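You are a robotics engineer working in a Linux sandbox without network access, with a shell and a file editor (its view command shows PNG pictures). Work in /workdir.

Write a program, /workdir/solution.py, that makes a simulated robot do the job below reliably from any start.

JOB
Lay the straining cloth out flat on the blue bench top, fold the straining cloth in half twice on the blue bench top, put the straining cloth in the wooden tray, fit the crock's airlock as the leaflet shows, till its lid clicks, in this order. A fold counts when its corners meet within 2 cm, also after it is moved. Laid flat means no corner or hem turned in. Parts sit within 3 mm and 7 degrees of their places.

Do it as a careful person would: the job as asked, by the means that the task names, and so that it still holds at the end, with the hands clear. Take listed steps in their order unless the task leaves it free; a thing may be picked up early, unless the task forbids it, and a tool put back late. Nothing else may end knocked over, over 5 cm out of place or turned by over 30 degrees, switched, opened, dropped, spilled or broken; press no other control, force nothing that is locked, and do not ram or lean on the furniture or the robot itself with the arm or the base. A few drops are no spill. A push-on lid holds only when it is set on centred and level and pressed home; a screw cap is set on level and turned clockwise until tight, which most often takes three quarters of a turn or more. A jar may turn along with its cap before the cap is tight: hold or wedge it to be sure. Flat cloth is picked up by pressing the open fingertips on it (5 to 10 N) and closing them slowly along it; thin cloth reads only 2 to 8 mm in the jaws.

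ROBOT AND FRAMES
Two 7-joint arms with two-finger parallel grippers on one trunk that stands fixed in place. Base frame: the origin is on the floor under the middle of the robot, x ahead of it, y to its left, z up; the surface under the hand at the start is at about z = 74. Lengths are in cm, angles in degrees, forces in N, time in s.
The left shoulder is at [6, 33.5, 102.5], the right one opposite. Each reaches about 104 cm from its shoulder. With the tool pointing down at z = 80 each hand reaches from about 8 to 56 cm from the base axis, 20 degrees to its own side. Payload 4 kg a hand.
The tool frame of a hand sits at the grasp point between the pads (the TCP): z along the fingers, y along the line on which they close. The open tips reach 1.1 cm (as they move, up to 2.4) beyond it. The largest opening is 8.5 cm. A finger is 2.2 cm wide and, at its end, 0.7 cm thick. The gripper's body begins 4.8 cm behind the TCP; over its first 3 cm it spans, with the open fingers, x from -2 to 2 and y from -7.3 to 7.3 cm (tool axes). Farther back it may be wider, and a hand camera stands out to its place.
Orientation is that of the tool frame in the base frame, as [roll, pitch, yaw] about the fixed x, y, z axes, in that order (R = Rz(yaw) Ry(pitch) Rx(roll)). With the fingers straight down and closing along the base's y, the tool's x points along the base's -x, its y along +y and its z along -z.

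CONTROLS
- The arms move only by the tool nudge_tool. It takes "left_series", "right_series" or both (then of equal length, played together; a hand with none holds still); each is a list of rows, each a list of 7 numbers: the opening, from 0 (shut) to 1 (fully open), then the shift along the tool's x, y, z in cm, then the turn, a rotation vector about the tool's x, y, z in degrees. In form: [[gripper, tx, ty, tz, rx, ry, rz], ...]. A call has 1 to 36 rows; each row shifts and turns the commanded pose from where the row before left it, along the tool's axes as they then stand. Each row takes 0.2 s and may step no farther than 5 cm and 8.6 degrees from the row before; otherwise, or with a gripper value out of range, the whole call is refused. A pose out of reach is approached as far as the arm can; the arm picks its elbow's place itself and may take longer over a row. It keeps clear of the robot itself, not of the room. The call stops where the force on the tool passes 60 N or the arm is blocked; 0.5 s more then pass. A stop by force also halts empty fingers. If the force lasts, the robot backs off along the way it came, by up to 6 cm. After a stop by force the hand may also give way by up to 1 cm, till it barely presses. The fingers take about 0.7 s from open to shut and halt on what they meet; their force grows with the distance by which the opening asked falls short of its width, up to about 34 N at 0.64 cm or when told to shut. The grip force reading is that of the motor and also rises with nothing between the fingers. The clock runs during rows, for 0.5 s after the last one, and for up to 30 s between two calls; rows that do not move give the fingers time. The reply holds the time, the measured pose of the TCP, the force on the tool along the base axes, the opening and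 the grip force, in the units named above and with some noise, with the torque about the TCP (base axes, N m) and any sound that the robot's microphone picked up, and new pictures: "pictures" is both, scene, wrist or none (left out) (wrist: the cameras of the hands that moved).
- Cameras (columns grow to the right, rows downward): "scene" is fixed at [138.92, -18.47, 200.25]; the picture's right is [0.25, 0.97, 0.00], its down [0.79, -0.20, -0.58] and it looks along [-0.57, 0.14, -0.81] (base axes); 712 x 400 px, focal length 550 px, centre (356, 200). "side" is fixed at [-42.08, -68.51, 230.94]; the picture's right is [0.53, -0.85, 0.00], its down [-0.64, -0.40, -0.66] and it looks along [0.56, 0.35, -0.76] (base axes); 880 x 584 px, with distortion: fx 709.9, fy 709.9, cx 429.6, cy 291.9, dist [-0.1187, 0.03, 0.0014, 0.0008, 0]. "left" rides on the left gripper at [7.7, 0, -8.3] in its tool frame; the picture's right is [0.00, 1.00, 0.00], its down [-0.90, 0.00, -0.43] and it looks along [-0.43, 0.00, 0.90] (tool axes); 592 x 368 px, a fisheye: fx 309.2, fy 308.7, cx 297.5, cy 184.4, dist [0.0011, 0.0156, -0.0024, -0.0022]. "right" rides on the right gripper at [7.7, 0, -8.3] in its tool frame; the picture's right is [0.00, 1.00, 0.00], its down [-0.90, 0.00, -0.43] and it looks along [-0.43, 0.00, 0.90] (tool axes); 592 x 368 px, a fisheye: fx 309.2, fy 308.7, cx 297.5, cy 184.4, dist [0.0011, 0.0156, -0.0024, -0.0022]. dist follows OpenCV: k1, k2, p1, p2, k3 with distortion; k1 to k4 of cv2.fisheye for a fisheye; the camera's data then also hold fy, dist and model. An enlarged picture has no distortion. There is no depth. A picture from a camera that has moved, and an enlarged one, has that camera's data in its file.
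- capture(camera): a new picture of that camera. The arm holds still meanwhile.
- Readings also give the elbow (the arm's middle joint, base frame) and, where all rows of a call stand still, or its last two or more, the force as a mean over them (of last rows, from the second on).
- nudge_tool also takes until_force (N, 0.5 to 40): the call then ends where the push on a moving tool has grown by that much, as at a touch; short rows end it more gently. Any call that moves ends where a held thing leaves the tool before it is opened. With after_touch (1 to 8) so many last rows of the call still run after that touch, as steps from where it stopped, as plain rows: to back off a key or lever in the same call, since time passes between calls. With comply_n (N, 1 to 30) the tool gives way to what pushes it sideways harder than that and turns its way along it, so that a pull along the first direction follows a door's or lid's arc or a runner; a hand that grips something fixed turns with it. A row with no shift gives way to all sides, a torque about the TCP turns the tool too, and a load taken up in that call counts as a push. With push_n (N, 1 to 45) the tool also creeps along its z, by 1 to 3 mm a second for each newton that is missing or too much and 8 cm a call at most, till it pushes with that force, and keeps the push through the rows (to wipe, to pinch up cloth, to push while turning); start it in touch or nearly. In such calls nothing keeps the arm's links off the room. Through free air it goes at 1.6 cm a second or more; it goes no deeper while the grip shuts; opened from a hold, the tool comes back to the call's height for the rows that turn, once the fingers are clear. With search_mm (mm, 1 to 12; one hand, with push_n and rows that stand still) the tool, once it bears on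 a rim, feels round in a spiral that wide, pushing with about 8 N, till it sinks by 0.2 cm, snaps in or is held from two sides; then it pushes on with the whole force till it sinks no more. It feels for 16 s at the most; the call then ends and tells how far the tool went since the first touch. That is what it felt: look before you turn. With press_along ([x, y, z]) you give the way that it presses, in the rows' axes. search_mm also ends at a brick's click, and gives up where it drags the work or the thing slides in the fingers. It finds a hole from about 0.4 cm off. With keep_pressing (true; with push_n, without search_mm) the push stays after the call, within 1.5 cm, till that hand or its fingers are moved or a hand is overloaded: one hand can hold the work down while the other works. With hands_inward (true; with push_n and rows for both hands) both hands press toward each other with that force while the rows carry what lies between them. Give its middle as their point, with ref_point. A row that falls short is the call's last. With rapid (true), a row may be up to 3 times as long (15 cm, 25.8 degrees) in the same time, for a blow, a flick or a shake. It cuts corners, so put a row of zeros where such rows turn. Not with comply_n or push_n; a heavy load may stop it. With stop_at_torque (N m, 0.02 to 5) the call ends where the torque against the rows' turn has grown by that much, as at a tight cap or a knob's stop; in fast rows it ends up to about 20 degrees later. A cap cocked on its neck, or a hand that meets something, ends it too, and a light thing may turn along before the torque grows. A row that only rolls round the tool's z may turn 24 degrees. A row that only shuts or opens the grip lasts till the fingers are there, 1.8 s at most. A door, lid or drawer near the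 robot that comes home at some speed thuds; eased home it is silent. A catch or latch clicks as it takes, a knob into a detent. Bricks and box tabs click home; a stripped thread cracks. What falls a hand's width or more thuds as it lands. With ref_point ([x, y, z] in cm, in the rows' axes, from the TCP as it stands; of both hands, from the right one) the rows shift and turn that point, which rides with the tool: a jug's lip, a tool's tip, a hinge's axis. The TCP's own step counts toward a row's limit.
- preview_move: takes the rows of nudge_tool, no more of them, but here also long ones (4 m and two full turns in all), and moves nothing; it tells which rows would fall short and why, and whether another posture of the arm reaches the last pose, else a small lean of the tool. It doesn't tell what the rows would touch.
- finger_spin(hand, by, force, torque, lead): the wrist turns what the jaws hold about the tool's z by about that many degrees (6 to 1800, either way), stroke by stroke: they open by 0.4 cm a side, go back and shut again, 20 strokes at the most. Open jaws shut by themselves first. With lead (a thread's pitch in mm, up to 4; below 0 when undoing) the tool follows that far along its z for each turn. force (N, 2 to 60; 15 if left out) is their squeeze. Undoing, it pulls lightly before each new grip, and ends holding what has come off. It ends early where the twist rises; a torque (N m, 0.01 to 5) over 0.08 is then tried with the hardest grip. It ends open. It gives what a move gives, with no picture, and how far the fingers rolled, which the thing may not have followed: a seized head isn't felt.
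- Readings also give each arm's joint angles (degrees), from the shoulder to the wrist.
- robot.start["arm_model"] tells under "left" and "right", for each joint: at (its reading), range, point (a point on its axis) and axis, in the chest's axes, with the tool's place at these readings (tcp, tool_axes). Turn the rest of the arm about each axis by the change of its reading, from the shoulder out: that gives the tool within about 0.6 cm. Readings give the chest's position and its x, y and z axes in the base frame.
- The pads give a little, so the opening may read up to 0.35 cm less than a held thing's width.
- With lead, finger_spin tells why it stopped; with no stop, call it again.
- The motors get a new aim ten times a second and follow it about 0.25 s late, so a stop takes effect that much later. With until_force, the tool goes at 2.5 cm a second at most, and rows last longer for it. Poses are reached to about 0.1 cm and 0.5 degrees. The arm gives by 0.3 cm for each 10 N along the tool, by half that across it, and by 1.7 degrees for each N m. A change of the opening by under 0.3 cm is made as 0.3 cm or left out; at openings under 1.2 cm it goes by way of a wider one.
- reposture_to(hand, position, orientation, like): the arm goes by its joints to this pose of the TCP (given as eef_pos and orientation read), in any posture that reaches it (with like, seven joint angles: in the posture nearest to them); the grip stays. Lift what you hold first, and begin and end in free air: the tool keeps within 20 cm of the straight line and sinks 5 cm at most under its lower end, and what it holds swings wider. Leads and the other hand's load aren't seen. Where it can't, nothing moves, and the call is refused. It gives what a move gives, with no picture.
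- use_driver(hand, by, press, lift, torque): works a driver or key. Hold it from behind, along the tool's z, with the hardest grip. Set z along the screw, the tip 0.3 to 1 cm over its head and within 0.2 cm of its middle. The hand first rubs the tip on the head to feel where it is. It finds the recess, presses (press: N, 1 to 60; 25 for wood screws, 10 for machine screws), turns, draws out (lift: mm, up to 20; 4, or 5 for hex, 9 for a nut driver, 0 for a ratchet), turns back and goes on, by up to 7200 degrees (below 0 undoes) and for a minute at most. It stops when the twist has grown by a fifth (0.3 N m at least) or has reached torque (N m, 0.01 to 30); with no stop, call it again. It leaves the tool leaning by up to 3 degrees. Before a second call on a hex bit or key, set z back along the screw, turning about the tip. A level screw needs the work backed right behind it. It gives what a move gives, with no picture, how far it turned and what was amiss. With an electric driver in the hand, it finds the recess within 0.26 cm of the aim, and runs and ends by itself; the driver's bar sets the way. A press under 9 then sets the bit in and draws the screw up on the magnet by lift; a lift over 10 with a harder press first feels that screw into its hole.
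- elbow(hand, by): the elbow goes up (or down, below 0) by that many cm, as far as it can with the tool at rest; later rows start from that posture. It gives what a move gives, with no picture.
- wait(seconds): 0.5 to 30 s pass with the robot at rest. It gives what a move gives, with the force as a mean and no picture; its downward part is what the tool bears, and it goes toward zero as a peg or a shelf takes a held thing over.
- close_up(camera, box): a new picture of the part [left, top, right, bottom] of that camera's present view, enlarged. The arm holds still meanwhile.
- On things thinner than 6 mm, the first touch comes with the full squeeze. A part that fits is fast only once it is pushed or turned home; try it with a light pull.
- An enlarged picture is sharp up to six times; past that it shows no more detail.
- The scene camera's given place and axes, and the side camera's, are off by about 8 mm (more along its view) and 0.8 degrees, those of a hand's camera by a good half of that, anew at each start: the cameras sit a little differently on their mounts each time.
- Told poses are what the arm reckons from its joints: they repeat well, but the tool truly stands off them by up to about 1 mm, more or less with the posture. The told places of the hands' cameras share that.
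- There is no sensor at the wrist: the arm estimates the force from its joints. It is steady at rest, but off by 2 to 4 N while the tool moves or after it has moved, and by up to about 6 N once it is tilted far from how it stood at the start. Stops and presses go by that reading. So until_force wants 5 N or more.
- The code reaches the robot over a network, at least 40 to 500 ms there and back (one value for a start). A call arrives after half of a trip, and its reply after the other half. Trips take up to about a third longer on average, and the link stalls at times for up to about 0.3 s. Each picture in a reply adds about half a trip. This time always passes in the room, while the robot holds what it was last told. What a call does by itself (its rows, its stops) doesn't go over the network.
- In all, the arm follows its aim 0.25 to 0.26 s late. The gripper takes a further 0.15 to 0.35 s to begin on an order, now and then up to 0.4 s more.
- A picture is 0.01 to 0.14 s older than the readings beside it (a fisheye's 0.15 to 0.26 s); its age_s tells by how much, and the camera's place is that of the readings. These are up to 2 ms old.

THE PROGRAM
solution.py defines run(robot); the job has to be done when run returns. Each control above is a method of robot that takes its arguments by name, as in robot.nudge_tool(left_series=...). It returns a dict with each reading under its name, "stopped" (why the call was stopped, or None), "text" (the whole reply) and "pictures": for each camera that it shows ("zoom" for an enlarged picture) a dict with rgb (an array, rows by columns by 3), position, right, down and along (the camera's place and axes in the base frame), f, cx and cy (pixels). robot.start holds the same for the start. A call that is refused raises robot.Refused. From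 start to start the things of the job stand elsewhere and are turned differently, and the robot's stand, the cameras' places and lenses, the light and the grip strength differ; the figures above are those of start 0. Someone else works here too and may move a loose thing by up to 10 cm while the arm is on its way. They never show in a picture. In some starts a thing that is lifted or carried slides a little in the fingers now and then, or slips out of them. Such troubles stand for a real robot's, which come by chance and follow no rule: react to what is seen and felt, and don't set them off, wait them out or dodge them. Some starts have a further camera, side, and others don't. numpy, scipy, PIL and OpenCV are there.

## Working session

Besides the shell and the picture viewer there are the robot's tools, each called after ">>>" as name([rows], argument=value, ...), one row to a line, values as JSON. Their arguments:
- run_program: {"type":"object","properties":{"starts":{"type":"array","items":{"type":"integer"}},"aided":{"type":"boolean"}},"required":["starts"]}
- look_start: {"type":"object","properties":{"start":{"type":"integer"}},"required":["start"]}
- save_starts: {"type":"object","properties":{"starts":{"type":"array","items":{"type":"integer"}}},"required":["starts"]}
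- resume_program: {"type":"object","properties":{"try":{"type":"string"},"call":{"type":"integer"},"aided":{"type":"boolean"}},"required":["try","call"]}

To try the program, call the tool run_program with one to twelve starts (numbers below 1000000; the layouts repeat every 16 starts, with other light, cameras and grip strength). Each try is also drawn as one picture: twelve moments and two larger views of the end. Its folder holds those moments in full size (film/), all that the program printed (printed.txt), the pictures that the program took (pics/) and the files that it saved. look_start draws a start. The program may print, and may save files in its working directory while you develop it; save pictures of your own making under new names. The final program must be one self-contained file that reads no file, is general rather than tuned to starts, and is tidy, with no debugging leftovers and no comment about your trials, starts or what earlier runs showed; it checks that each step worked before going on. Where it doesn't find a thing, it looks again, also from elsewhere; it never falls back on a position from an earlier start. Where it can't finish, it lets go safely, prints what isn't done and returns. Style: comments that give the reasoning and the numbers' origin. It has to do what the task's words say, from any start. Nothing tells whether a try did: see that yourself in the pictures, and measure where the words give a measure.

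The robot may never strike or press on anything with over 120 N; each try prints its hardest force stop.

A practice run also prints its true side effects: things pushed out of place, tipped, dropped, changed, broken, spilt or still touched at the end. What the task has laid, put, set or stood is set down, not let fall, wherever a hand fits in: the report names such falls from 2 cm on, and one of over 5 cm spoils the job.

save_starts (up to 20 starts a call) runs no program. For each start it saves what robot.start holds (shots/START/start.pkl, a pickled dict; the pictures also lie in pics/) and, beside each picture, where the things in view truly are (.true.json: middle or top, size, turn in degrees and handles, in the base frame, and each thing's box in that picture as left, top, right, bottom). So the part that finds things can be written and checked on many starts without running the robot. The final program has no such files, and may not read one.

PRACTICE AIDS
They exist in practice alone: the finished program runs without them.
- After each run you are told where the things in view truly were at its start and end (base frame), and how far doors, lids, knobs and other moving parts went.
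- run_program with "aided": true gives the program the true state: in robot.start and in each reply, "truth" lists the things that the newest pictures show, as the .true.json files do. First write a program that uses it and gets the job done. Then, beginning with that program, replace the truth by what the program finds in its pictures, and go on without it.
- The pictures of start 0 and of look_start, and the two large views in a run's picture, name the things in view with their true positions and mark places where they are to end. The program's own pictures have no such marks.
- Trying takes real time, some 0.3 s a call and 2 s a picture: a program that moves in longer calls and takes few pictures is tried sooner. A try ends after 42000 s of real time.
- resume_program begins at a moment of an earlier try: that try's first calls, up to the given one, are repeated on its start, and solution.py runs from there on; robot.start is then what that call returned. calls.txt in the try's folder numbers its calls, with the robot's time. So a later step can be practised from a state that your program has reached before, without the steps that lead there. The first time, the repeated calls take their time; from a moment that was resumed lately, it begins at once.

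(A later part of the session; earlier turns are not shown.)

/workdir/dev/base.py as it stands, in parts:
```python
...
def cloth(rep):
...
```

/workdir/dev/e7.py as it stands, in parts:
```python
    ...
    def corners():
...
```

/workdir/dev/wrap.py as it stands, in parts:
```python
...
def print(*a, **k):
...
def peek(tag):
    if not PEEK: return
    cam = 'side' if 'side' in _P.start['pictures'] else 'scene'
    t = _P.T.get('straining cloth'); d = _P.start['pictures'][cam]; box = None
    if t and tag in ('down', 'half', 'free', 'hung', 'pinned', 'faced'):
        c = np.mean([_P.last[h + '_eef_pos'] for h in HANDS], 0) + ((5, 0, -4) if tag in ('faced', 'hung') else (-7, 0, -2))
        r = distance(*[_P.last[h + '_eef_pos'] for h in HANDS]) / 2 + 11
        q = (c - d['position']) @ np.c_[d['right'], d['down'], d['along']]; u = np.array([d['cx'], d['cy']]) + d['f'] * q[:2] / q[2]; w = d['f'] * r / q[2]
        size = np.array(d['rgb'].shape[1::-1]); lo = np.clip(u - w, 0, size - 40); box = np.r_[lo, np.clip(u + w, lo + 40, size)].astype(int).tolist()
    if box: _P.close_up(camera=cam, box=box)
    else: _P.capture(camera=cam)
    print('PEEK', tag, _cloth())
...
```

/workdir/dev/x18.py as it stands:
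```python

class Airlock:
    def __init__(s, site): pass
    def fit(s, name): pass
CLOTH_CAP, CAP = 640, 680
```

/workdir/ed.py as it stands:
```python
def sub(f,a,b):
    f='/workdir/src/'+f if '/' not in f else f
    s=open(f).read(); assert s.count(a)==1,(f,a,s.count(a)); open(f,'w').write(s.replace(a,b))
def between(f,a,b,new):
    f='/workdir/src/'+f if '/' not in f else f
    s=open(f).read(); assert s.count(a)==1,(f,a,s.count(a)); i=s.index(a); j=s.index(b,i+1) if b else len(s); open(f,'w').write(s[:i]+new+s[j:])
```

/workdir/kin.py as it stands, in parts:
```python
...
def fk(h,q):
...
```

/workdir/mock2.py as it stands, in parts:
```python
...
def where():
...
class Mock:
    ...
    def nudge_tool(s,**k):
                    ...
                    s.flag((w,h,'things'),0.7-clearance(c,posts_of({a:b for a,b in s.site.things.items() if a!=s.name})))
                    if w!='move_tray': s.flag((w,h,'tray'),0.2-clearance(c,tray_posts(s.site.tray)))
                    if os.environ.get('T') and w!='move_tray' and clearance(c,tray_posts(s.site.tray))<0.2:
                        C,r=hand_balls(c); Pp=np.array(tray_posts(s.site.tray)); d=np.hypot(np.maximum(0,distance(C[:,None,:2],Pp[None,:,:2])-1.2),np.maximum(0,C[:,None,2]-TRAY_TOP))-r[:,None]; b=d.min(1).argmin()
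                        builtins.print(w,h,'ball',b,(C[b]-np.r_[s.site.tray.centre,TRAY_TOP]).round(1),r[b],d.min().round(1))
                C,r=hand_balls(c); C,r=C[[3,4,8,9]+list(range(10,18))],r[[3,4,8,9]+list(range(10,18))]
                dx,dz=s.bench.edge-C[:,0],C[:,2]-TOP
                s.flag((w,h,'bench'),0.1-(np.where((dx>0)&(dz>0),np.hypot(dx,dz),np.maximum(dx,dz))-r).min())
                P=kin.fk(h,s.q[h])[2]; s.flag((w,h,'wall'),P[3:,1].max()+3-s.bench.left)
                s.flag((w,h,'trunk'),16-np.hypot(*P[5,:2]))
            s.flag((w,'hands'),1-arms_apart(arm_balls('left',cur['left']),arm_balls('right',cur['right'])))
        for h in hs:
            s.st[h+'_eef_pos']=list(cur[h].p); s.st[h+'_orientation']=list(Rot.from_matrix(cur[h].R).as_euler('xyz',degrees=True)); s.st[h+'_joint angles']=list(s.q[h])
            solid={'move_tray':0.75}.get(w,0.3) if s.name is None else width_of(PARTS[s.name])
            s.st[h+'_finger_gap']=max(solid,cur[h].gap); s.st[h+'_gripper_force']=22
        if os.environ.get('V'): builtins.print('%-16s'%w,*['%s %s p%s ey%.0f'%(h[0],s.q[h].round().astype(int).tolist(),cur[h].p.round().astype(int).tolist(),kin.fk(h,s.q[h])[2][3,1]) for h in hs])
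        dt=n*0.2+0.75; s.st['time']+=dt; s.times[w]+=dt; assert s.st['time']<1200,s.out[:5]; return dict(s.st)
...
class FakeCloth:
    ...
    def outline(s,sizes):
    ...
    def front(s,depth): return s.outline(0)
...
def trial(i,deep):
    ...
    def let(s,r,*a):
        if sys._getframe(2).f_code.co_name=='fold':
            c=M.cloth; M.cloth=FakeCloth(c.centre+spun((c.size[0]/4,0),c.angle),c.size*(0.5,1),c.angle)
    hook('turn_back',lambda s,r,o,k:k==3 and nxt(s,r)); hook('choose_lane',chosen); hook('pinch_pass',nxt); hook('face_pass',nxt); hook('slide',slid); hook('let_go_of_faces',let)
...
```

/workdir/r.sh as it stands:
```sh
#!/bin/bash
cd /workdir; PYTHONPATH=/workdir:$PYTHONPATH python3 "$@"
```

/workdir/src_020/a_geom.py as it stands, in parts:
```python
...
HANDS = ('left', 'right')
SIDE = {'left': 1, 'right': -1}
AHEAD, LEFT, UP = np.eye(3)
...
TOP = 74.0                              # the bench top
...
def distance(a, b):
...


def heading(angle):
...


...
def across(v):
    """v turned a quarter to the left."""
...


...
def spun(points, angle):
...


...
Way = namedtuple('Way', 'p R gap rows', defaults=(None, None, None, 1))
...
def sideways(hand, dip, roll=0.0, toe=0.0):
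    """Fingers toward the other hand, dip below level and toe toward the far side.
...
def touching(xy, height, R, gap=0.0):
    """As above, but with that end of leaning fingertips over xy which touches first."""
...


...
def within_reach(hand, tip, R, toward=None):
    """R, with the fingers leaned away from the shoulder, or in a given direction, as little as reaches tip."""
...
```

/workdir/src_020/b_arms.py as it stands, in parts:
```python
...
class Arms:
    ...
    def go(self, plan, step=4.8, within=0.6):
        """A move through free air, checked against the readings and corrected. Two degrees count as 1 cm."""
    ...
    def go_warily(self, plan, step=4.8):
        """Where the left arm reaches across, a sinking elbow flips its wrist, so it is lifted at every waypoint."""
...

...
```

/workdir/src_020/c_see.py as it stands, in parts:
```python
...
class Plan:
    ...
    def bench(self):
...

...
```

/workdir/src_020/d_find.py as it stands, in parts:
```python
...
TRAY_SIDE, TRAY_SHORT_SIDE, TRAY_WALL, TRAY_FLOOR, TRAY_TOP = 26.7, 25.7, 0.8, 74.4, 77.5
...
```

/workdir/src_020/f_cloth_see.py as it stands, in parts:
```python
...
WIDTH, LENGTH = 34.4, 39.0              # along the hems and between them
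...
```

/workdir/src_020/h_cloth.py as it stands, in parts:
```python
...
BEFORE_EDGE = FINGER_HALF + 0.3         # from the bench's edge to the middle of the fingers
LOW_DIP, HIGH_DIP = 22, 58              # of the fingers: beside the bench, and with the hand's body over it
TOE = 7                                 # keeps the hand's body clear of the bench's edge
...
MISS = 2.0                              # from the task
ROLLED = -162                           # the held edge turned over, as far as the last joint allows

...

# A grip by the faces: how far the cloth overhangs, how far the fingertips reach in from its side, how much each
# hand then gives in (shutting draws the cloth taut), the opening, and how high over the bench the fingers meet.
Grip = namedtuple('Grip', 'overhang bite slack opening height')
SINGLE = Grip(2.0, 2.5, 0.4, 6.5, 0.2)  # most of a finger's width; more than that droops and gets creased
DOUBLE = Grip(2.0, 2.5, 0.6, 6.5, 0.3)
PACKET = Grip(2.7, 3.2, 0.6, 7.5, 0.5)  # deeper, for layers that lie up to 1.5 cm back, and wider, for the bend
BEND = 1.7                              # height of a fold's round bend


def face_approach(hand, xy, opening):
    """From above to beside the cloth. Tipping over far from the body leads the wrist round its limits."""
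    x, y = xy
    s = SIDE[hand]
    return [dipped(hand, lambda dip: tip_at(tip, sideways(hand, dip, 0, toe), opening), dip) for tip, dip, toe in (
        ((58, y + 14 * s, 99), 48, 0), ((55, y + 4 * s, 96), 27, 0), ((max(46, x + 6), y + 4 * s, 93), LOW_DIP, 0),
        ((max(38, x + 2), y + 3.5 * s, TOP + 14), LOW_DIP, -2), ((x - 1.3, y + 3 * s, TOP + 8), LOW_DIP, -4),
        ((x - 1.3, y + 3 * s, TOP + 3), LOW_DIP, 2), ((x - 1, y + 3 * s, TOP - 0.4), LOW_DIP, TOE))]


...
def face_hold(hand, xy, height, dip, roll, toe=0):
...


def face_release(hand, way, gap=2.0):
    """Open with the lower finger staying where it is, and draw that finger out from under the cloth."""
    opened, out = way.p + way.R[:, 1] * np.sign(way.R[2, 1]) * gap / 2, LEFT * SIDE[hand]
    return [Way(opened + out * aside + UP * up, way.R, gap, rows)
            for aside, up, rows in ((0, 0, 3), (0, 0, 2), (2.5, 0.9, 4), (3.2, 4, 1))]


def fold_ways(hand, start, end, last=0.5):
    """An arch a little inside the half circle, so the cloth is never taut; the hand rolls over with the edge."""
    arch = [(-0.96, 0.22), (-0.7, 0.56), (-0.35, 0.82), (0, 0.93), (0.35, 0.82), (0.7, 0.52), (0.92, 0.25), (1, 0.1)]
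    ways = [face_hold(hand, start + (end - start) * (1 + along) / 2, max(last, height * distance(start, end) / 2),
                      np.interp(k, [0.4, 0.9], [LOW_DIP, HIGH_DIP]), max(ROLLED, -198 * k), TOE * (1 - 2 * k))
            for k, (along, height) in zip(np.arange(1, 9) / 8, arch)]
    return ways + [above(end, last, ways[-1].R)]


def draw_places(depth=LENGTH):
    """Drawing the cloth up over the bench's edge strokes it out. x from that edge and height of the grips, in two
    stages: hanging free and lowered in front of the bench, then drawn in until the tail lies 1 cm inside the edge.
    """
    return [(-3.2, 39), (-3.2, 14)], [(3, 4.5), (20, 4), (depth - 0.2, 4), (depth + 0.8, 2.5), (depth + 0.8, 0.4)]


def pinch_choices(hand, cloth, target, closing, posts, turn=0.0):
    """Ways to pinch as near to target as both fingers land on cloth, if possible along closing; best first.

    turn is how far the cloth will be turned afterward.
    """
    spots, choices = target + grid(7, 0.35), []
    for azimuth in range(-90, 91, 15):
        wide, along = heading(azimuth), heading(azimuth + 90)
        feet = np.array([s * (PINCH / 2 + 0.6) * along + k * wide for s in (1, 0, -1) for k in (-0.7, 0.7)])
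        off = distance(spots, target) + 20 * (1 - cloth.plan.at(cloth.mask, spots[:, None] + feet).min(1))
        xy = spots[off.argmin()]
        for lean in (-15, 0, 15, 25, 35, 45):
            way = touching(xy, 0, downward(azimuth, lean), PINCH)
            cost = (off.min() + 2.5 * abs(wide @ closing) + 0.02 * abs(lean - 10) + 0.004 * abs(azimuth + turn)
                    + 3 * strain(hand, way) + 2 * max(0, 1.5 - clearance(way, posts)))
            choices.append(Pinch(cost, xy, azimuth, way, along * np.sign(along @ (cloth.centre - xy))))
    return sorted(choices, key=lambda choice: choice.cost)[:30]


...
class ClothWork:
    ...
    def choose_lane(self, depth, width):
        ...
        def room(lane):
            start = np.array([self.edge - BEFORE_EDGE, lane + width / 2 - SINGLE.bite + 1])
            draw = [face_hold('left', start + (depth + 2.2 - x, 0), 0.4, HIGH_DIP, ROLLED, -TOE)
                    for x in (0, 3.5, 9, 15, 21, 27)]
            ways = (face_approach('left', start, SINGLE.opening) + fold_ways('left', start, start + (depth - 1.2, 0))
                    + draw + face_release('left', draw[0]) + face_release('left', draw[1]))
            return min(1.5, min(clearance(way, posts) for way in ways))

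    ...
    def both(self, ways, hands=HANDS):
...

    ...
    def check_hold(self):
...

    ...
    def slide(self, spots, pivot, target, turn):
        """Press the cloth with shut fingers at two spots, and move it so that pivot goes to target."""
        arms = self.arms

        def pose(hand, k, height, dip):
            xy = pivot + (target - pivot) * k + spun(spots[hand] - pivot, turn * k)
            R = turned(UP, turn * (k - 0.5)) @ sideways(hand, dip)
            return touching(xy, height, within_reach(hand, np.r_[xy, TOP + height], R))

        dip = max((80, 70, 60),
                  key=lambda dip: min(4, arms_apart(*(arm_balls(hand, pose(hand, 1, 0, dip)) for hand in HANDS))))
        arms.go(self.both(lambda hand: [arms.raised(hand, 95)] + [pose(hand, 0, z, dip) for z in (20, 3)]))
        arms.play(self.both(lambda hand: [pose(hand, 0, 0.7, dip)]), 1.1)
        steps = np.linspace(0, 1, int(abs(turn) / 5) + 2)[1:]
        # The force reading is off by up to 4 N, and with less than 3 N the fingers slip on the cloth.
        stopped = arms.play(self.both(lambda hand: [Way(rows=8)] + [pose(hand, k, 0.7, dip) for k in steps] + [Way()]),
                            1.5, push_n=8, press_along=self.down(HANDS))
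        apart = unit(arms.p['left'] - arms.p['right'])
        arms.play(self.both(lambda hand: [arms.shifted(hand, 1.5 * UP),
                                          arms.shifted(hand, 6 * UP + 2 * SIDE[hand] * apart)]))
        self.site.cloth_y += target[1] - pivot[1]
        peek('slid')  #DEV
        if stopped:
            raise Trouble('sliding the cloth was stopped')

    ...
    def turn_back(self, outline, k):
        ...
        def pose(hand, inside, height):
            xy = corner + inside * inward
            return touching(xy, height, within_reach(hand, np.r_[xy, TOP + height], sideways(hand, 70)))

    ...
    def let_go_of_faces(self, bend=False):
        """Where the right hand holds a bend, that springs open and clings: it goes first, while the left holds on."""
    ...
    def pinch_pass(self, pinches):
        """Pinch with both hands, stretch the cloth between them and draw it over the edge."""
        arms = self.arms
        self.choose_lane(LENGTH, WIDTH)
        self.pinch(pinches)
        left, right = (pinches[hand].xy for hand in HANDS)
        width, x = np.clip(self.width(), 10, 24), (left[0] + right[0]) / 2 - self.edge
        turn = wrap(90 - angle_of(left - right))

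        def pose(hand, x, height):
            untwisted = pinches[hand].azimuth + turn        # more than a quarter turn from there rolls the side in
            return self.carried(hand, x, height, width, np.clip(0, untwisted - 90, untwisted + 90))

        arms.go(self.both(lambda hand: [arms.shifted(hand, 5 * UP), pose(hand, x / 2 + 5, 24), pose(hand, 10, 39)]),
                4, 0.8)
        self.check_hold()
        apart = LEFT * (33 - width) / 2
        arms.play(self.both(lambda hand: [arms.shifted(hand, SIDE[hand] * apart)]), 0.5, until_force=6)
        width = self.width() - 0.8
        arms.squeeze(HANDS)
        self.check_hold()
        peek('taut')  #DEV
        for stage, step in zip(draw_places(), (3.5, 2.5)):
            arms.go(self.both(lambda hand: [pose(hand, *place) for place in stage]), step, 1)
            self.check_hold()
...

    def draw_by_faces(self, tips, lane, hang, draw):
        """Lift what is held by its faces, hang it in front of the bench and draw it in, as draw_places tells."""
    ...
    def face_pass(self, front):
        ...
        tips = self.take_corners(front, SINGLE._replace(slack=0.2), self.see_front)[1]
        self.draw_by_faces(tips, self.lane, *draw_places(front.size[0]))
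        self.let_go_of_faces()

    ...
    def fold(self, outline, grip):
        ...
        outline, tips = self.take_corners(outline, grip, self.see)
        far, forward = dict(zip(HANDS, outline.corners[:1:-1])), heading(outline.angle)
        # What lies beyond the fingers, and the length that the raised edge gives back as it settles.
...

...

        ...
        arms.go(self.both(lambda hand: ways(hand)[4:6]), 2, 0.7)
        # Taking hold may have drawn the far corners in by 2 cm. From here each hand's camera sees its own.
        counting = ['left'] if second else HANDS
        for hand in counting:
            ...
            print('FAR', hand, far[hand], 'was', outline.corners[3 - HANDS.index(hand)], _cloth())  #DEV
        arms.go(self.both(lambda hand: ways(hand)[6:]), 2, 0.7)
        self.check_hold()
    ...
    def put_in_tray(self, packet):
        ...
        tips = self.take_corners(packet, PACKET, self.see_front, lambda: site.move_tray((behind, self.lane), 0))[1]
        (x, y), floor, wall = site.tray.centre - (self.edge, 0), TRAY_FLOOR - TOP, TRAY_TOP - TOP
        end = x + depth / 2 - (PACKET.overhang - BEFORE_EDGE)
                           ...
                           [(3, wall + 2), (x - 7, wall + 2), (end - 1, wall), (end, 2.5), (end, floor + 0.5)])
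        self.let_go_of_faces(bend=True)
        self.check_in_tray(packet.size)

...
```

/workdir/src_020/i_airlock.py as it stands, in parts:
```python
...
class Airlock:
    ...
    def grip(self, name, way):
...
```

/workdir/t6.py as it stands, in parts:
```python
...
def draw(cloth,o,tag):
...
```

View /workdir/v/a.png

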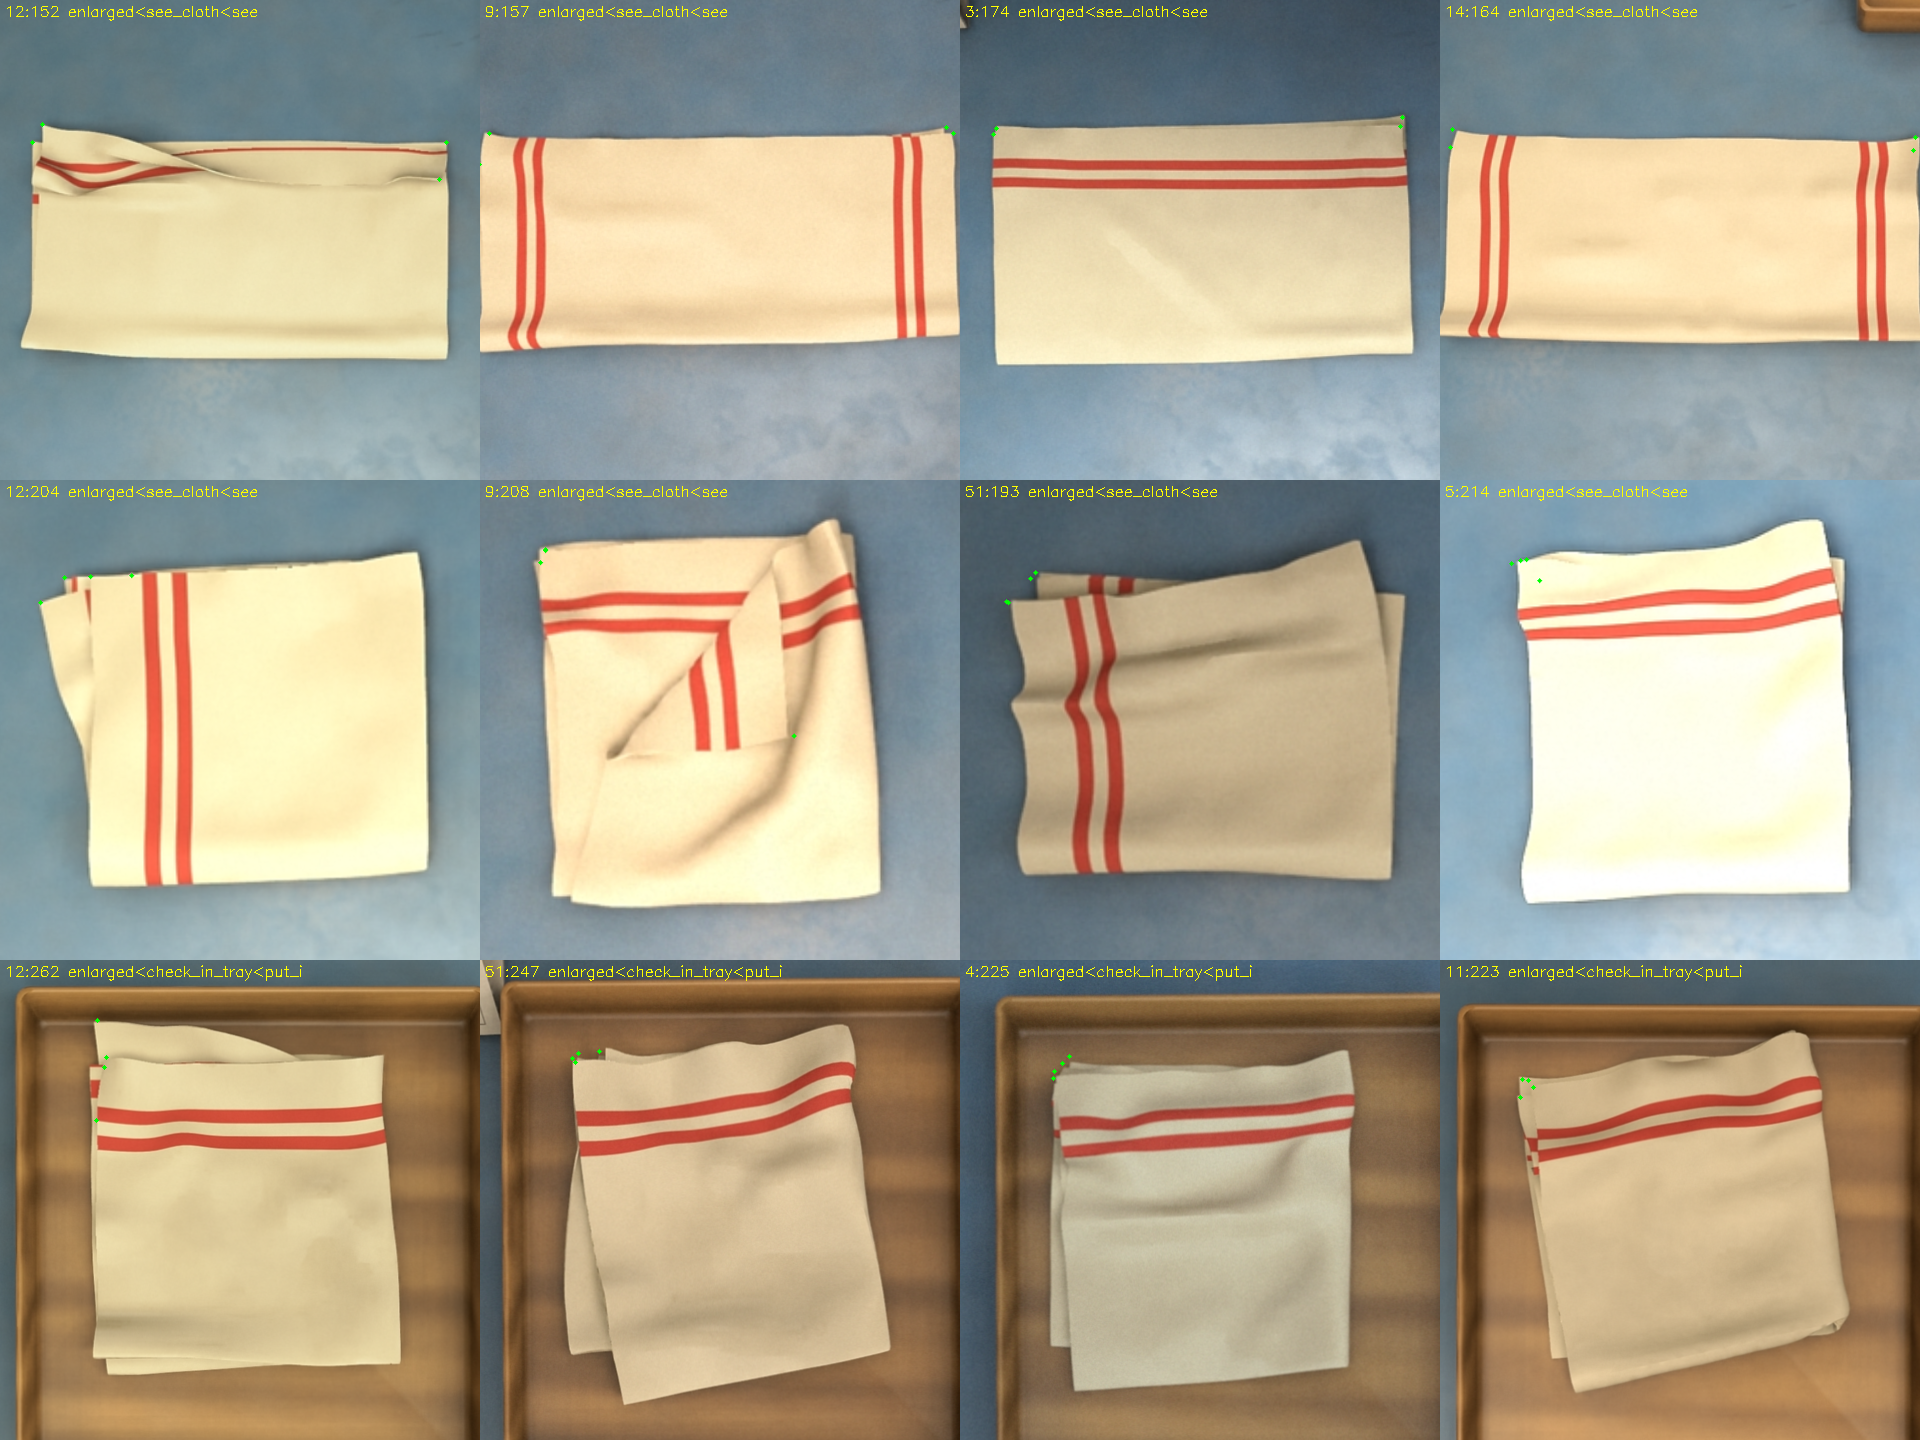

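```bash
cd /workdir; cat > e40.py <<'E'
from ed import *
f='src/h_cloth.py'
sub(f,"LOW_DIP, HIGH_DIP = 22, 58              # of the fingers: beside the bench, and with the hand's body over it",
"LOW_DIP, HIGH_DIP = 22, 50              # of the fingers: beside the bench, and with the hand's body over it")
sub(f,"ROLLED = -162 ","AJAR = 1.5                              # opening for pressing: shut fingertips would nip the top layer\nPULL = 2.5                              # takes out the ridge that shutting on an edge throws up\nROLLED = -162 ")
between(f,"# A grip by the faces:","def face_approach",'''# A grip by the faces: how far the cloth overhangs, how far the fingertips reach in from its side, how much each
# hand then gives in (shutting draws the cloth taut), the opening, how high over the bench the fingers meet, and
# how high they let go. That is where the slack just lets the edge sag onto what is below: any lower, it buckles
# and creases at the fingertips, and the corners stay curled.
Grip = namedtuple('Grip', 'overhang bite slack opening height release')
SINGLE = Grip(2.0, 2.5, 0.4, 6.5, 0.2, 1.4)     # most of a finger's width; more than that droops and gets creased
DOUBLE = Grip(2.5, 2.5, 0.5, 6.5, 0.3, 1.9)     # for a layer that lies back a little
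PACKET = Grip(2.7, 3.2, 0.5, 7.5, 0.5, 3.0)     # deeper still, and wider, for the bend
BEND = 1.7                              # height of a fold's round bend


''')
between(f,"def face_release","def pinch_choices",'''def face_release(hand, way, gap=2.0):
    """Open, and draw the lower finger out from under the cloth."""
    return [Way(way.p + aside * SIDE[hand] * LEFT + up * UP, way.R, gap, rows)
            for aside, up, rows in ((0, 0, 5), (2.8, 0.7, 4), (3.4, 4, 1))]


def fold_ways(hand, start, end, last):
    """An arch a little inside the half circle, so the cloth is never taut; the hand rolls over with the edge."""
    arch = [(-0.96, 0.22), (-0.7, 0.56), (-0.35, 0.82), (0, 0.93), (0.35, 0.82), (0.7, 0.52), (0.92, 0.27), (1, 0)]
    return [face_hold(hand, start + (end - start) * (1 + along) / 2, max(last, height * distance(start, end) / 2),
                      np.interp(k, [0.4, 0.9], [LOW_DIP, HIGH_DIP]), max(ROLLED, -198 * k), TOE * (1 - 2 * k))
            for k, (along, height) in zip(np.arange(1, 9) / 8, arch)]


def draw_places(depth, last):
    """Drawing the cloth up over the bench's edge strokes it out. x from that edge and height of the grips, in two
    stages: hanging free and lowered in front of the bench, then drawn in until the tail lies 1 cm inside the edge.
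    """
    return [(-3.2, 39), (-3.2, 14)], [(3, 4.5), (20, 4), (depth - 0.2, 4), (depth + 0.8, 2.5), (depth + 0.8, last)]


''')
between(f,"            draw = [face_hold('left'","            return min(1.5",'''            draw = [face_hold('left', start + (depth + 2.2 - x, 0), SINGLE.release, HIGH_DIP, ROLLED, -TOE)
                    for x in (0, 3.5, 9, 15, 21, 27)]
            ways = (face_approach('left', start, SINGLE.opening) + draw + face_release('left', draw[0])
                    + fold_ways('left', start - (PULL, 0), start + (depth - 1.2 - PULL, 0), SINGLE.release)
                    + face_release('left', draw[1]))
''')
sub(f,'"""Press the cloth with shut fingers at two spots','"""Press the cloth at two spots')
sub(f,"return touching(xy, height, within_reach(hand, np.r_[xy, TOP + height], R))\n\n        dip","return touching(xy, height, within_reach(hand, np.r_[xy, TOP + height], R), AJAR)\n\n        dip")
sub(f,"within_reach(hand, np.r_[xy, TOP + height], sideways(hand, 70)))","within_reach(hand, np.r_[xy, TOP + height], sideways(hand, 70)), AJAR)")
sub(f,"zip(draw_places(), (3.5, 2.5))","zip(draw_places(LENGTH, 0.4), (3.5, 2.5))")
sub(f,"*draw_places(front.size[0]))","*draw_places(front.size[0], SINGLE.release))")
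between(f,"        far, forward = dict(zip(HANDS","        self.check_hold()\n        arms.go(self.both(lambda hand: ways(hand)[4:5])",'''        tips = self.both(lambda hand: tips[hand] - (PULL, 0))
        far, forward = dict(zip(HANDS, outline.corners[:1:-1] - (PULL, 0))), heading(outline.angle)
        # What lies beyond the fingers, and the length that the raised edge gives back as it settles.
        short = grip.overhang - BEFORE_EDGE + (0.3 if second else 0.8)

        def ways(hand):
            if second and hand == 'right':              # all four corners meet on the left; here lie the bends
                width = distance(*tips.values())
                return fold_ways(hand, tips[hand], far['left'] - short * forward
                                 - (grip.bite + grip.slack + width) * across(forward), BEND + 1)
            return fold_ways(hand, tips[hand], far[hand] - short * forward
                             - (grip.bite + grip.slack) * SIDE[hand] * across(forward), grip.release)

        arms.go(self.both(lambda hand: [face_hold(hand, tips[hand], 0.6, LOW_DIP, 0, TOE)]), 0.7, 1)
        peek('pulled')  #DEV
        arms.go_warily(self.both(lambda hand: ways(hand)[:4]), 2.5)
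''')
sub(f,"        # Taking hold may have drawn the far corners in by 2 cm. From here each hand's camera sees its own.\n","        # The far corners have moved with the pull. From here each hand's camera sees its own.\n")
sub(f,"arms.go(self.both(lambda hand: ways(hand)[6:]), 2, 0.7)","arms.go(self.both(lambda hand: ways(hand)[6:]), 1.5, 0.4)")
between(f,"        (x, y), floor, wall","        self.let_go_of_faces(bend=True)",'''        (x, y), wall = site.tray.centre - (self.edge, 0), TRAY_TOP - TOP
        end = x + depth / 2 - (PACKET.overhang - BEFORE_EDGE) - 1          # settling gives back 1 cm
        self.draw_by_faces(tips, y - 0.5, [(-3.2, 22), (-3.2, 13)],
                           [(3, wall + 2), (x - 7, wall + 2), (end - 1, wall + 1), (end, PACKET.release)])
''')
E
python3 e40.py; sed -i "s/if t and tag in ('down', 'half', 'free', 'hung', 'pinned', 'faced')/if t and tag in ('down', 'half', 'free', 'hung', 'pinned', 'faced', 'pulled')/; s/if tag in ('faced', 'hung') else/if tag in ('faced', 'hung', 'pulled') else/" dev/wrap.py; ./mk.sh dev dev/x18.py; time OMP_NUM_THREADS=1 ./r.sh mock2.py 1 2>&1 | cut -c1-420
```

```text
2134 solution.py
0 edge 37.2 yb -10 lane -13 t 527 [-13, -13, -13, -15, -13] [('Starting over with the cloth:', Trouble('the corners of the fold do not meet')), ('Starting over with the cloth:', Trouble('the corners of the fold do not meet')), ('Starting over with the cloth:', Trouble('the corners of the fold do not meet'))] 
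     pinch.hands=0.6 lay_down.right.j6=0.5 fold.left.bench=1.4 fold.right.bench=1.4
2 edge 37.2 yb -5 lane -14 t 529 [-20, -20, -20, -14, -14] [('Starting over with the cloth:', Trouble('the corners of the fold do not meet')), ('Starting over with the cloth:', Trouble('the corners of the fold do not meet')), ('Starting over with the cloth:', Trouble('the corners of the fold do not meet'))] 
     let_go.right.tray=1.0 let_go_of_faces.right.tray=0.3 turn_back.right.tray=1.8 lay_down.right.j6=0.3 fold.left.bench=1.4 fold.right.bench=1.4
1 edge 32.2 yb 0 lane -19 t 531 [-20, -20, -20, -20, -19] [('Starting over with the cloth:', Trouble('the corners of the fold do not meet')), ('Starting over with the cloth:', Trouble('the corners of the fold do not meet')), ('Starting over with the cloth:', Trouble('the corners of the fold do not meet'))] 
     reposture.left.[132. -37. 103.  76.  12.  84.  67.]=1.0 let_go.right.tray=1.3 pinch.hands=0.2 pinch_pass.right.tray=0.2 draw_by_faces.right.tray=0.1 let_go_of_faces.right.tray=0.7 turn_back.right.tray=1.6 fold.left.bench=1.4 fold.right.bench=1.4
3 edge 37.2 yb -5 lane -16 t 525 [-17, -17, -17, -16, -16] [('Starting over with the cloth:', Trouble('the corners of the fold do not meet')), ('Starting over with the cloth:', Trouble('the corners of the fold do not meet')), ('Starting over with the cloth:', Trouble('the corners of the fold do not meet'))] 
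     pinch.hands=0.0 let_go.right.tray=0.3 let_go_of_faces.right.tray=0.1 turn_back.right.tray=1.7 fold.left.bench=1.4 fold.right.bench=1.4
4 edge 37.2 yb 0 lane -13 t 526 [-20, -20, -20, -13, -13] [('Starting over with the cloth:', Trouble('the corners of the fold do not meet')), ('Starting over with the cloth:', Trouble('the corners of the fold do not meet')), ('Starting over with the cloth:', Trouble('the corners of the fold do not meet'))] 
     let_go.right.tray=1.0 let_go_of_faces.right.tray=0.4 let_go_of_faces.left.things=0.0 turn_back.right.tray=1.9 fold.left.bench=1.4 fold.right.bench=1.4
6 edge 32.2 yb 0 lane -22 t 525 [-20, -20, -20, -22, -22] [('Starting over with the cloth:', Trouble('the corners of the fold do not meet')), ('Starting over with the cloth:', Trouble('the corners of the fold do not meet')), ('Starting over with the cloth:', Trouble('the corners of the fold do not meet'))] 
     let_go.right.tray=1.3 pinch.hands=0.2 pinch_pass.right.tray=0.2 draw_by_faces.right.tray=0.1 let_go_of_faces.right.tray=0.7 turn_back.right.tray=1.6 fold.left.bench=1.4 fold.right.bench=1.4
5 edge 37.2 yb 0 lane -13 t 526 [-20, -20, -20, -13, -13] [('Starting over with the cloth:', Trouble('the corners of the fold do not meet')), ('Starting over with the cloth:', Trouble('the corners of the fold do not meet')), ('Starting over with the cloth:', Trouble('the corners of the fold do not meet'))] 
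     let_go.right.tray=1.0 let_go_of_faces.right.tray=0.4 turn_back.right.tray=1.9 fold.left.bench=1.4 fold.right.bench=1.4
7 edge 42.2 yb 5 lane -13 t 521 [-13, -13, -13, -13, -13] [('Starting over with the cloth:', Trouble('the corners of the fold do not meet')), ('Starting over with the cloth:', Trouble('the corners of the fold do not meet')), ('Starting over with the cloth:', Trouble('the corners of the fold do not meet'))] 
     fold.left.bench=1.4 fold.right.bench=1.4
8 edge 37.2 yb -10 lane -16 t 526 [-17, -17, -17, -14, -16] [('Starting over with the cloth:', Trouble('the corners of the fold do not meet')), ('Starting over with the cloth:', Trouble('the corners of the fold do not meet')), ('Starting over with the cloth:', Trouble('the corners of the fold do not meet'))] 
     pinch.hands=0.5 let_go.right.tray=0.2 let_go_of_faces.right.tray=0.0 turn_back.right.tray=1.6 lay_down.right.j6=3.3 fold.left.bench=1.4 fold.right.bench=1.4
10 edge 37.2 yb 0 lane -17 t 528 [-17, -17, -17, -17, -17] [('Starting over with the cloth:', Trouble('the corners of the fold do not meet')), ('Starting over with the cloth:', Trouble('the corners of the fold do not meet')), ('Starting over with the cloth:', Trouble('the corners of the fold do not meet'))] 
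     survey.left.wall=0.0 let_go.right.tray=0.5 let_go_of_faces.right.tray=0.2 turn_back.right.tray=1.7 fold.left.bench=1.4 fold.right.bench=1.4
9 edge 37.2 yb -10 lane -13 t 527 [-15, -15, -15, -13, -13] [('Starting over with the cloth:', Trouble('the corners of the fold do not meet')), ('Starting over with the cloth:', Trouble('the corners of the fold do not meet')), ('Starting over with the cloth:', Trouble('the corners of the fold do not meet'))] 
     pinch.hands=0.7 turn_back.right.tray=0.7 lay_down.right.j6=0.5 fold.left.bench=1.4 fold.right.bench=1.4
11 edge 32.2 yb -15 lane -16 t 531 [-20, -20, -20, -18, -16] [('Starting over with the cloth:', Trouble('the corners of the fold do not meet')), ('Starting over with the cloth:', Trouble('the corners of the fold do not meet')), ('Starting over with the cloth:', Trouble('the corners of the fold do not meet'))] 
     pinch.hands=1.4 pinch_pass.right.tray=0.0 let_go.right.tray=1.2 let_go_of_faces.right.tray=0.3 turn_back.right.tray=1.9 lay_down.right.j6=7.8 fold.left.bench=1.4 fold.right.bench=1.4 reposture.left.[  -8.   51.  -82.  104. -137.  -36.  -57.]=1.0
12 edge 42.2 yb -10 lane -13 t 526 [-16, -16, -16, -13, -13] [('Starting over with the cloth:', Trouble('the corners of the fold do not meet')), ('Starting over with the cloth:', Trouble('the corners of the fold do not meet')), ('Starting over with the cloth:', Trouble('the corners of the fold do not meet'))] 
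     turn_back.right.tray=0.7 lay_down.right.j6=2.7 fold.left.bench=1.4 fold.right.bench=1.4
14 edge 42.2 yb -5 lane -13 t 525 [-20, -20, -20, -21, -13] [('Starting over with the cloth:', Trouble('the corners of the fold do not meet')), ('Starting over with the cloth:', Trouble('the corners of the fold do not meet')), ('Starting over with the cloth:', Trouble('the corners of the fold do not meet'))] 
     let_go.right.tray=0.7 let_go_of_faces.right.tray=0.3 let_go_of_faces.left.things=1.9 turn_back.right.tray=1.7 fold.left.things=0.8 lay_down.right.j6=2.7 fold.left.bench=1.4 fold.right.bench=1.4
13 edge 32.2 yb -5 lane -13 t 527 [-20, -20, -20, -13, -13] [('Starting over with the cloth:', Trouble('the corners of the fold do not meet')), ('Starting over with the cloth:', Trouble('the corners of the fold do not meet')), ('Starting over with the cloth:', Trouble('the corners of the fold do not meet'))] 
     let_go.right.tray=1.3 pinch_pass.right.tray=0.2 let_go_of_faces.right.tray=0.5 turn_back.right.tray=1.8 fold.left.bench=1.4 fold.right.bench=1.4
{'survey': 7, 'measure_edge': 2, 'see_tray': 15, 'move_tray': 25, 'see_cloth': 59, 'pinch': 47, 'pinch_pass': 59, 'let_go': 9, 'slide': 42, 'take_corners': 59, 'elbow': 24, 'draw_by_faces': 17, 'let_go_of_faces': 16, 'rest': 30, 'turn_back': 51, 'fold': 40, 'lay_down': 4, 'run': 2}
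real	2m26.116s
user	4m38.530s
sys	0m0.153s
```

```bash
cd /workdir; python3 - <<'E'
from ed import *
sub('mock2.py',"M.cloth=FakeCloth(c.centre+spun((c.size[0]/4,0),c.angle)","M.cloth=FakeCloth(c.centre-(PULL,0)+spun((c.size[0]/4,0),c.angle)")
sub('mock2.py',"                P=kin.fk(h,s.q[h])[2];","                gg=np.where((dx>0)&(dz>0),np.hypot(dx,dz),np.maximum(dx,dz))-r\n                if os.environ.get('B') and gg.min()<0.1: builtins.print(w,h,j,n,'ball',gg.argmin(),gg.min().round(1),(c.p+2.4*c.R[:,2]-(s.bench.edge,0,74)).round(1),(C[gg.argmin()]-(s.bench.edge,0,74)).round(1))\n                P=kin.fk(h,s.q[h])[2];")
E
B=1 OMP_NUM_THREADS=1 ./r.sh mock2.py 1 7 2>&1 | cut -c1-200 | head -30
```

```text
7 edge 42.2 yb 5 lane -13 t 521 [-13, -13, -13, -13, -13] [('Starting over with the cloth:', Trouble('the corners of the fold do not meet')), ('Starting over with the cloth:', Trouble('the corners of 
     fold.left.bench=1.4 fold.right.bench=1.4
{'survey': 11, 'measure_edge': 2, 'see_tray': 15, 'move_tray': 23, 'see_cloth': 59, 'pinch': 46, 'pinch_pass': 59, 'let_go': 9, 'slide': 42, 'take_corners': 59, 'elbow': 16, 'draw_by_faces': 17, 'let_Traceback (most recent call last):
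  File "<stdin>", line 2, in <module>
  File "/workdir/ed.py", line 3, in sub
    s=open(f).read(); assert s.count(a)==1,(f,a,s.count(a)); open(f,'w').write(s.replace(a,b))
      ~~~~^^^
FileNotFoundError: [Errno 2] No such file or directory: '/workdir/src/mock2.py'
```

```bash
cd /workdir; cat ed.py; python3 - <<'E'
from ed import *
sub('./mock2.py',"M.cloth=FakeCloth(c.centre+spun((c.size[0]/4,0),c.angle)","M.cloth=FakeCloth(c.centre-(PULL,0)+spun((c.size[0]/4,0),c.angle)")
sub('./mock2.py',"                P=kin.fk(h,s.q[h])[2];","                gg=np.where((dx>0)&(dz>0),np.hypot(dx,dz),np.maximum(dx,dz))-r\n                if os.environ.get('B') and gg.min()<0.1: builtins.print(w,h,j,n,'ball',gg.argmin(),gg.min().round(1),(c.p+2.4*c.R[:,2]-(s.bench.edge,0,74)).round(1),(C[gg.argmin()]-(s.bench.edge,0,74)).round(1))\n                P=kin.fk(h,s.q[h])[2];")
E
B=1 OMP_NUM_THREADS=1 ./r.sh mock2.py 1 7 2>&1 | cut -c1-200 | head -30
```

```text
def sub(f,a,b):
    f='/workdir/src/'+f if '/' not in f else f
    s=open(f).read(); assert s.count(a)==1,(f,a,s.count(a)); open(f,'w').write(s.replace(a,b))
def between(f,a,b,new):
    f='/workdir/src/'+f if '/' not in f else f
    s=open(f).read(); assert s.count(a)==1,(f,a,s.count(a)); i=s.index(a); j=s.index(b,i+1) if b else len(s); open(f,'w').write(s[:i]+new+s[j:])
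7 edge 42.2 yb 5 lane -7 t 695 [-13, -7, -7, -7, -7] [('cup cost', 0.3), ('Done.',)] 
     grip.left.things=0.2
{'survey': 11, 'measure_edge': 2, 'see_tray': 16, 'move_tray': 37, 'see_cloth': 55, 'pinch': 46, 'pinch_pass': 59, 'let_go': 9, 'slide': 68, 'take_corners': 58, 'elbow': 18, 'draw_by_faces': 32, 'let_
```

```bash
cd /workdir; OMP_NUM_THREADS=1 ./r.sh mock2.py 1 2>&1 | cut -c1-330;  OMP_NUM_THREADS=1 ./r.sh mock2.py 0 2>&1 | cut -c1-330
```

```text
2 edge 37.2 yb -5 lane -7 t 700 [-20, -13, -13, -7, -7] [('cup cost', 0.3), ('Done.',)] 
     let_go.right.tray=1.0 let_go_of_faces.right.tray=0.3 turn_back.right.tray=1.8 let_go_of_faces.left.things=0.3
0 edge 37.2 yb -10 lane -7 t 688 [-13, -7, -7, -7, -7] [('Done.',)] 
     pinch.hands=0.6
3 edge 37.2 yb -5 lane -8 t 688 [-17, -9, -9, -8, -8] [('Done.',)] 
     pinch.hands=0.0 let_go.right.tray=0.3 let_go_of_faces.right.tray=0.1 turn_back.right.tray=1.7
1 edge 32.2 yb 0 lane -11 t 694 [-20, -10, -10, -11, -11] [('Done.',)] 
     reposture.left.[132. -37. 103.  76.  12.  84.  67.]=1.0 let_go.right.tray=1.3 pinch.hands=0.2 pinch_pass.right.tray=0.2 draw_by_faces.right.tray=0.1 let_go_of_faces.right.tray=0.7 turn_back.right.tray=1.6 fold.left.j4=0.7
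6 edge 32.2 yb 0 lane -14 t 685 [-20, -15, -15, -14, -14] [('Done.',)] 
     let_go.right.tray=1.3 pinch.hands=0.2 pinch_pass.right.tray=0.2 draw_by_faces.right.tray=0.1 let_go_of_faces.right.tray=0.7 turn_back.right.tray=1.6
4 edge 37.2 yb 0 lane -7 t 685 [-20, -14, -14, -7, -7] [('Done.',)] 
     let_go.right.tray=1.0 let_go_of_faces.right.tray=0.4 let_go_of_faces.left.things=0.8 turn_back.right.tray=1.9
5 edge 37.2 yb 0 lane -7 t 687 [-20, -13, -13, -7, -7] [('Done.',)] 
     let_go.right.tray=1.0 let_go_of_faces.right.tray=0.4 turn_back.right.tray=1.9
7 edge 42.2 yb 5 lane -7 t 695 [-13, -7, -7, -7, -7] [('cup cost', 0.3), ('Done.',)] 
     grip.left.things=0.2
8 edge 37.2 yb -10 lane -7 t 689 [-17, -9, -9, -7, -7] [('Done.',)] 
     pinch.hands=0.5 let_go.right.tray=0.2 let_go_of_faces.right.tray=0.0 turn_back.right.tray=1.6 slide.hands=0.1 see_cloth.hands=0.3
10 edge 37.2 yb 0 lane -8 t 687 [-17, -9, -9, -8, -8] [('Done.',)] 
     survey.left.wall=0.0 let_go.right.tray=0.5 let_go_of_faces.right.tray=0.2 turn_back.right.tray=1.7
9 edge 37.2 yb -10 lane -7 t 690 [-15, -7, -7, -7, -7] [('Done.',)] 
     pinch.hands=0.7 turn_back.right.tray=0.7
11 edge 32.2 yb -15 lane -10 t 693 [-20, -11, -11, -10, -10] [('Done.',)] 
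     pinch.hands=1.4 pinch_pass.right.tray=0.0 let_go.right.tray=1.2 let_go_of_faces.right.tray=0.3 turn_back.right.tray=1.9 see_cloth.hands=1.4
12 edge 42.2 yb -10 lane -7 t 693 [-16, -8, -8, -7, -7] [('Done.',)] 
     turn_back.right.tray=0.7
14 edge 42.2 yb -5 lane -12 t 690 [-20, -19, -19, -12, -12] [('Done.',)] 
     let_go.right.tray=0.7 let_go_of_faces.right.tray=0.3 let_go_of_faces.left.things=1.9 turn_back.right.tray=1.7 fold.left.things=0.8
13 edge 32.2 yb -5 lane -7 t 689 [-20, -14, -14, -7, -7] [('Done.',)] 
     let_go.right.tray=1.3 pinch_pass.right.tray=0.2 let_go_of_faces.right.tray=0.5 turn_back.right.tray=1.8 see_cloth.hands=0.9 let_go_of_faces.left.things=0.5
{'survey': 7, 'measure_edge': 2, 'see_tray': 15, 'move_tray': 37, 'see_cloth': 57, 'pinch': 47, 'pinch_pass': 59, 'let_go': 9, 'slide': 68, 'take_corners': 58, 'elbow': 24, 'draw_by_faces': 32, 'let_go_of_faces': 22, 'rest': 21, 'turn_back': 51, 'fold': 28, 'see_things': 4, 'come_over': 18, 'grip': 24, 'fit': 16, 'sight': 6, 'in
0 edge 37.2 yb -10 lane -7 t 691 [-17, -7, -7, -7, -7] [('Done.',)] 
     pinch.hands=0.9 let_go_of_faces.right.tray=0.8
2 edge 37.2 yb -5 lane -7 t 704 [-22, -14, -14, -7, -7] [('cup cost', 0.3), ('Done.',)] 
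     pinch.hands=2.8 let_go.right.tray=1.5 let_go_of_faces.right.tray=0.9
1 edge 32.2 yb 0 lane -12 t 693 [-20, -11, -11, -12, -12] [('Done.',)] 
     reposture.left.[132. -37. 103.  76.  12.  84.  67.]=1.0 let_go.right.tray=1.7 pinch.hands=1.8 pinch_pass.right.tray=0.2 fold.left.j4=0.7 let_go_of_faces.right.tray=1.0
3 edge 37.2 yb -5 lane -9 t 693 [-19, -9, -9, -9, -9] [('Done.',)] 
     pinch.hands=0.3 let_go.right.tray=0.2 let_go_of_faces.right.tray=0.8
4 edge 37.2 yb 0 lane -7 t 687 [-23, -14, -14, -7, -7] [('Done.',)] 
     pinch.hands=2.2 let_go.right.tray=1.5 let_go_of_faces.right.tray=0.9 let_go_of_faces.left.things=0.4
6 edge 32.2 yb 0 lane -15 t 689 [-23, -14, -14, -15, -15] [('Done.',)] 
     let_go.right.tray=1.7 pinch.hands=1.8 pinch_pass.right.tray=0.2 let_go_of_faces.right.tray=1.0
5 edge 37.2 yb 0 lane -7 t 687 [-22, -12, -12, -7, -7] [('Done.',)] 
     pinch.hands=2.2 let_go.right.tray=1.5 let_go_of_faces.right.tray=0.9
7 edge 42.2 yb 5 lane -7 t 699 [-13, -7, -7, -7, -7] [('cup cost', 0.3), ('Done.',)] 
     let_go_of_faces.right.tray=0.6 grip.left.things=0.2
8 edge 37.2 yb -10 lane -7 t 692 [-19, -8, -8, -7, -7] [('Done.',)] 
     pinch.hands=0.6 let_go.right.tray=0.1 let_go_of_faces.right.tray=0.8
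10 edge 37.2 yb 0 lane -9 t 692 [-19, -8, -8, -9, -9] [('Done.',)] 
     survey.left.wall=0.0 pinch.hands=2.1 let_go.right.tray=0.3 let_go_of_faces.right.tray=0.9
9 edge 37.2 yb -10 lane -7 t 693 [-16, -7, -7, -7, -7] [('Done.',)] 
     pinch.hands=1.9 let_go_of_faces.right.tray=0.8
11 edge 32.2 yb -15 lane -11 t 693 [-21, -12, -12, -11, -11] [('Done.',)] 
     pinch_pass.right.tray=0.0 let_go.right.tray=1.6 see_cloth.hands=0.3 let_go_of_faces.right.tray=1.0
12 edge 42.2 yb -10 lane -7 t 694 [-18, -7, -7, -7, -7] [('Done.',)] 
     let_go_of_faces.right.tray=0.5
14 edge 42.2 yb -5 lane -12 t 694 [-23, -18, -18, -12, -12] [('Done.',)] 
     pinch.hands=2.4 let_go.right.tray=1.0 draw_by_faces.left.things=0.3 let_go_of_faces.left.things=2.0 slide.hands=0.1 see_cloth.hands=0.1 let_go_of_faces.right.tray=0.5
13 edge 32.2 yb -5 lane -7 t 695 [-23, -14, -14, -7, -7] [('Done.',)] 
     let_go.right.tray=1.7 pinch_pass.right.tray=0.2 let_go_of_faces.right.tray=1.0 let_go_of_faces.left.things=0.9
{'survey': 7, 'measure_edge': 2, 'see_tray': 15, 'move_tray': 37, 'see_cloth': 56, 'pinch': 47, 'pinch_pass': 58, 'let_go': 9, 'slide': 73, 'take_corners': 58, 'elbow': 24, 'draw_by_faces': 31, 'let_go_of_faces': 22, 'rest': 21, 'turn_back': 51, 'fold': 28, 'see_things': 4, 'come_over': 18, 'grip': 24, 'fit': 16, 'sight': 6, 'in
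```

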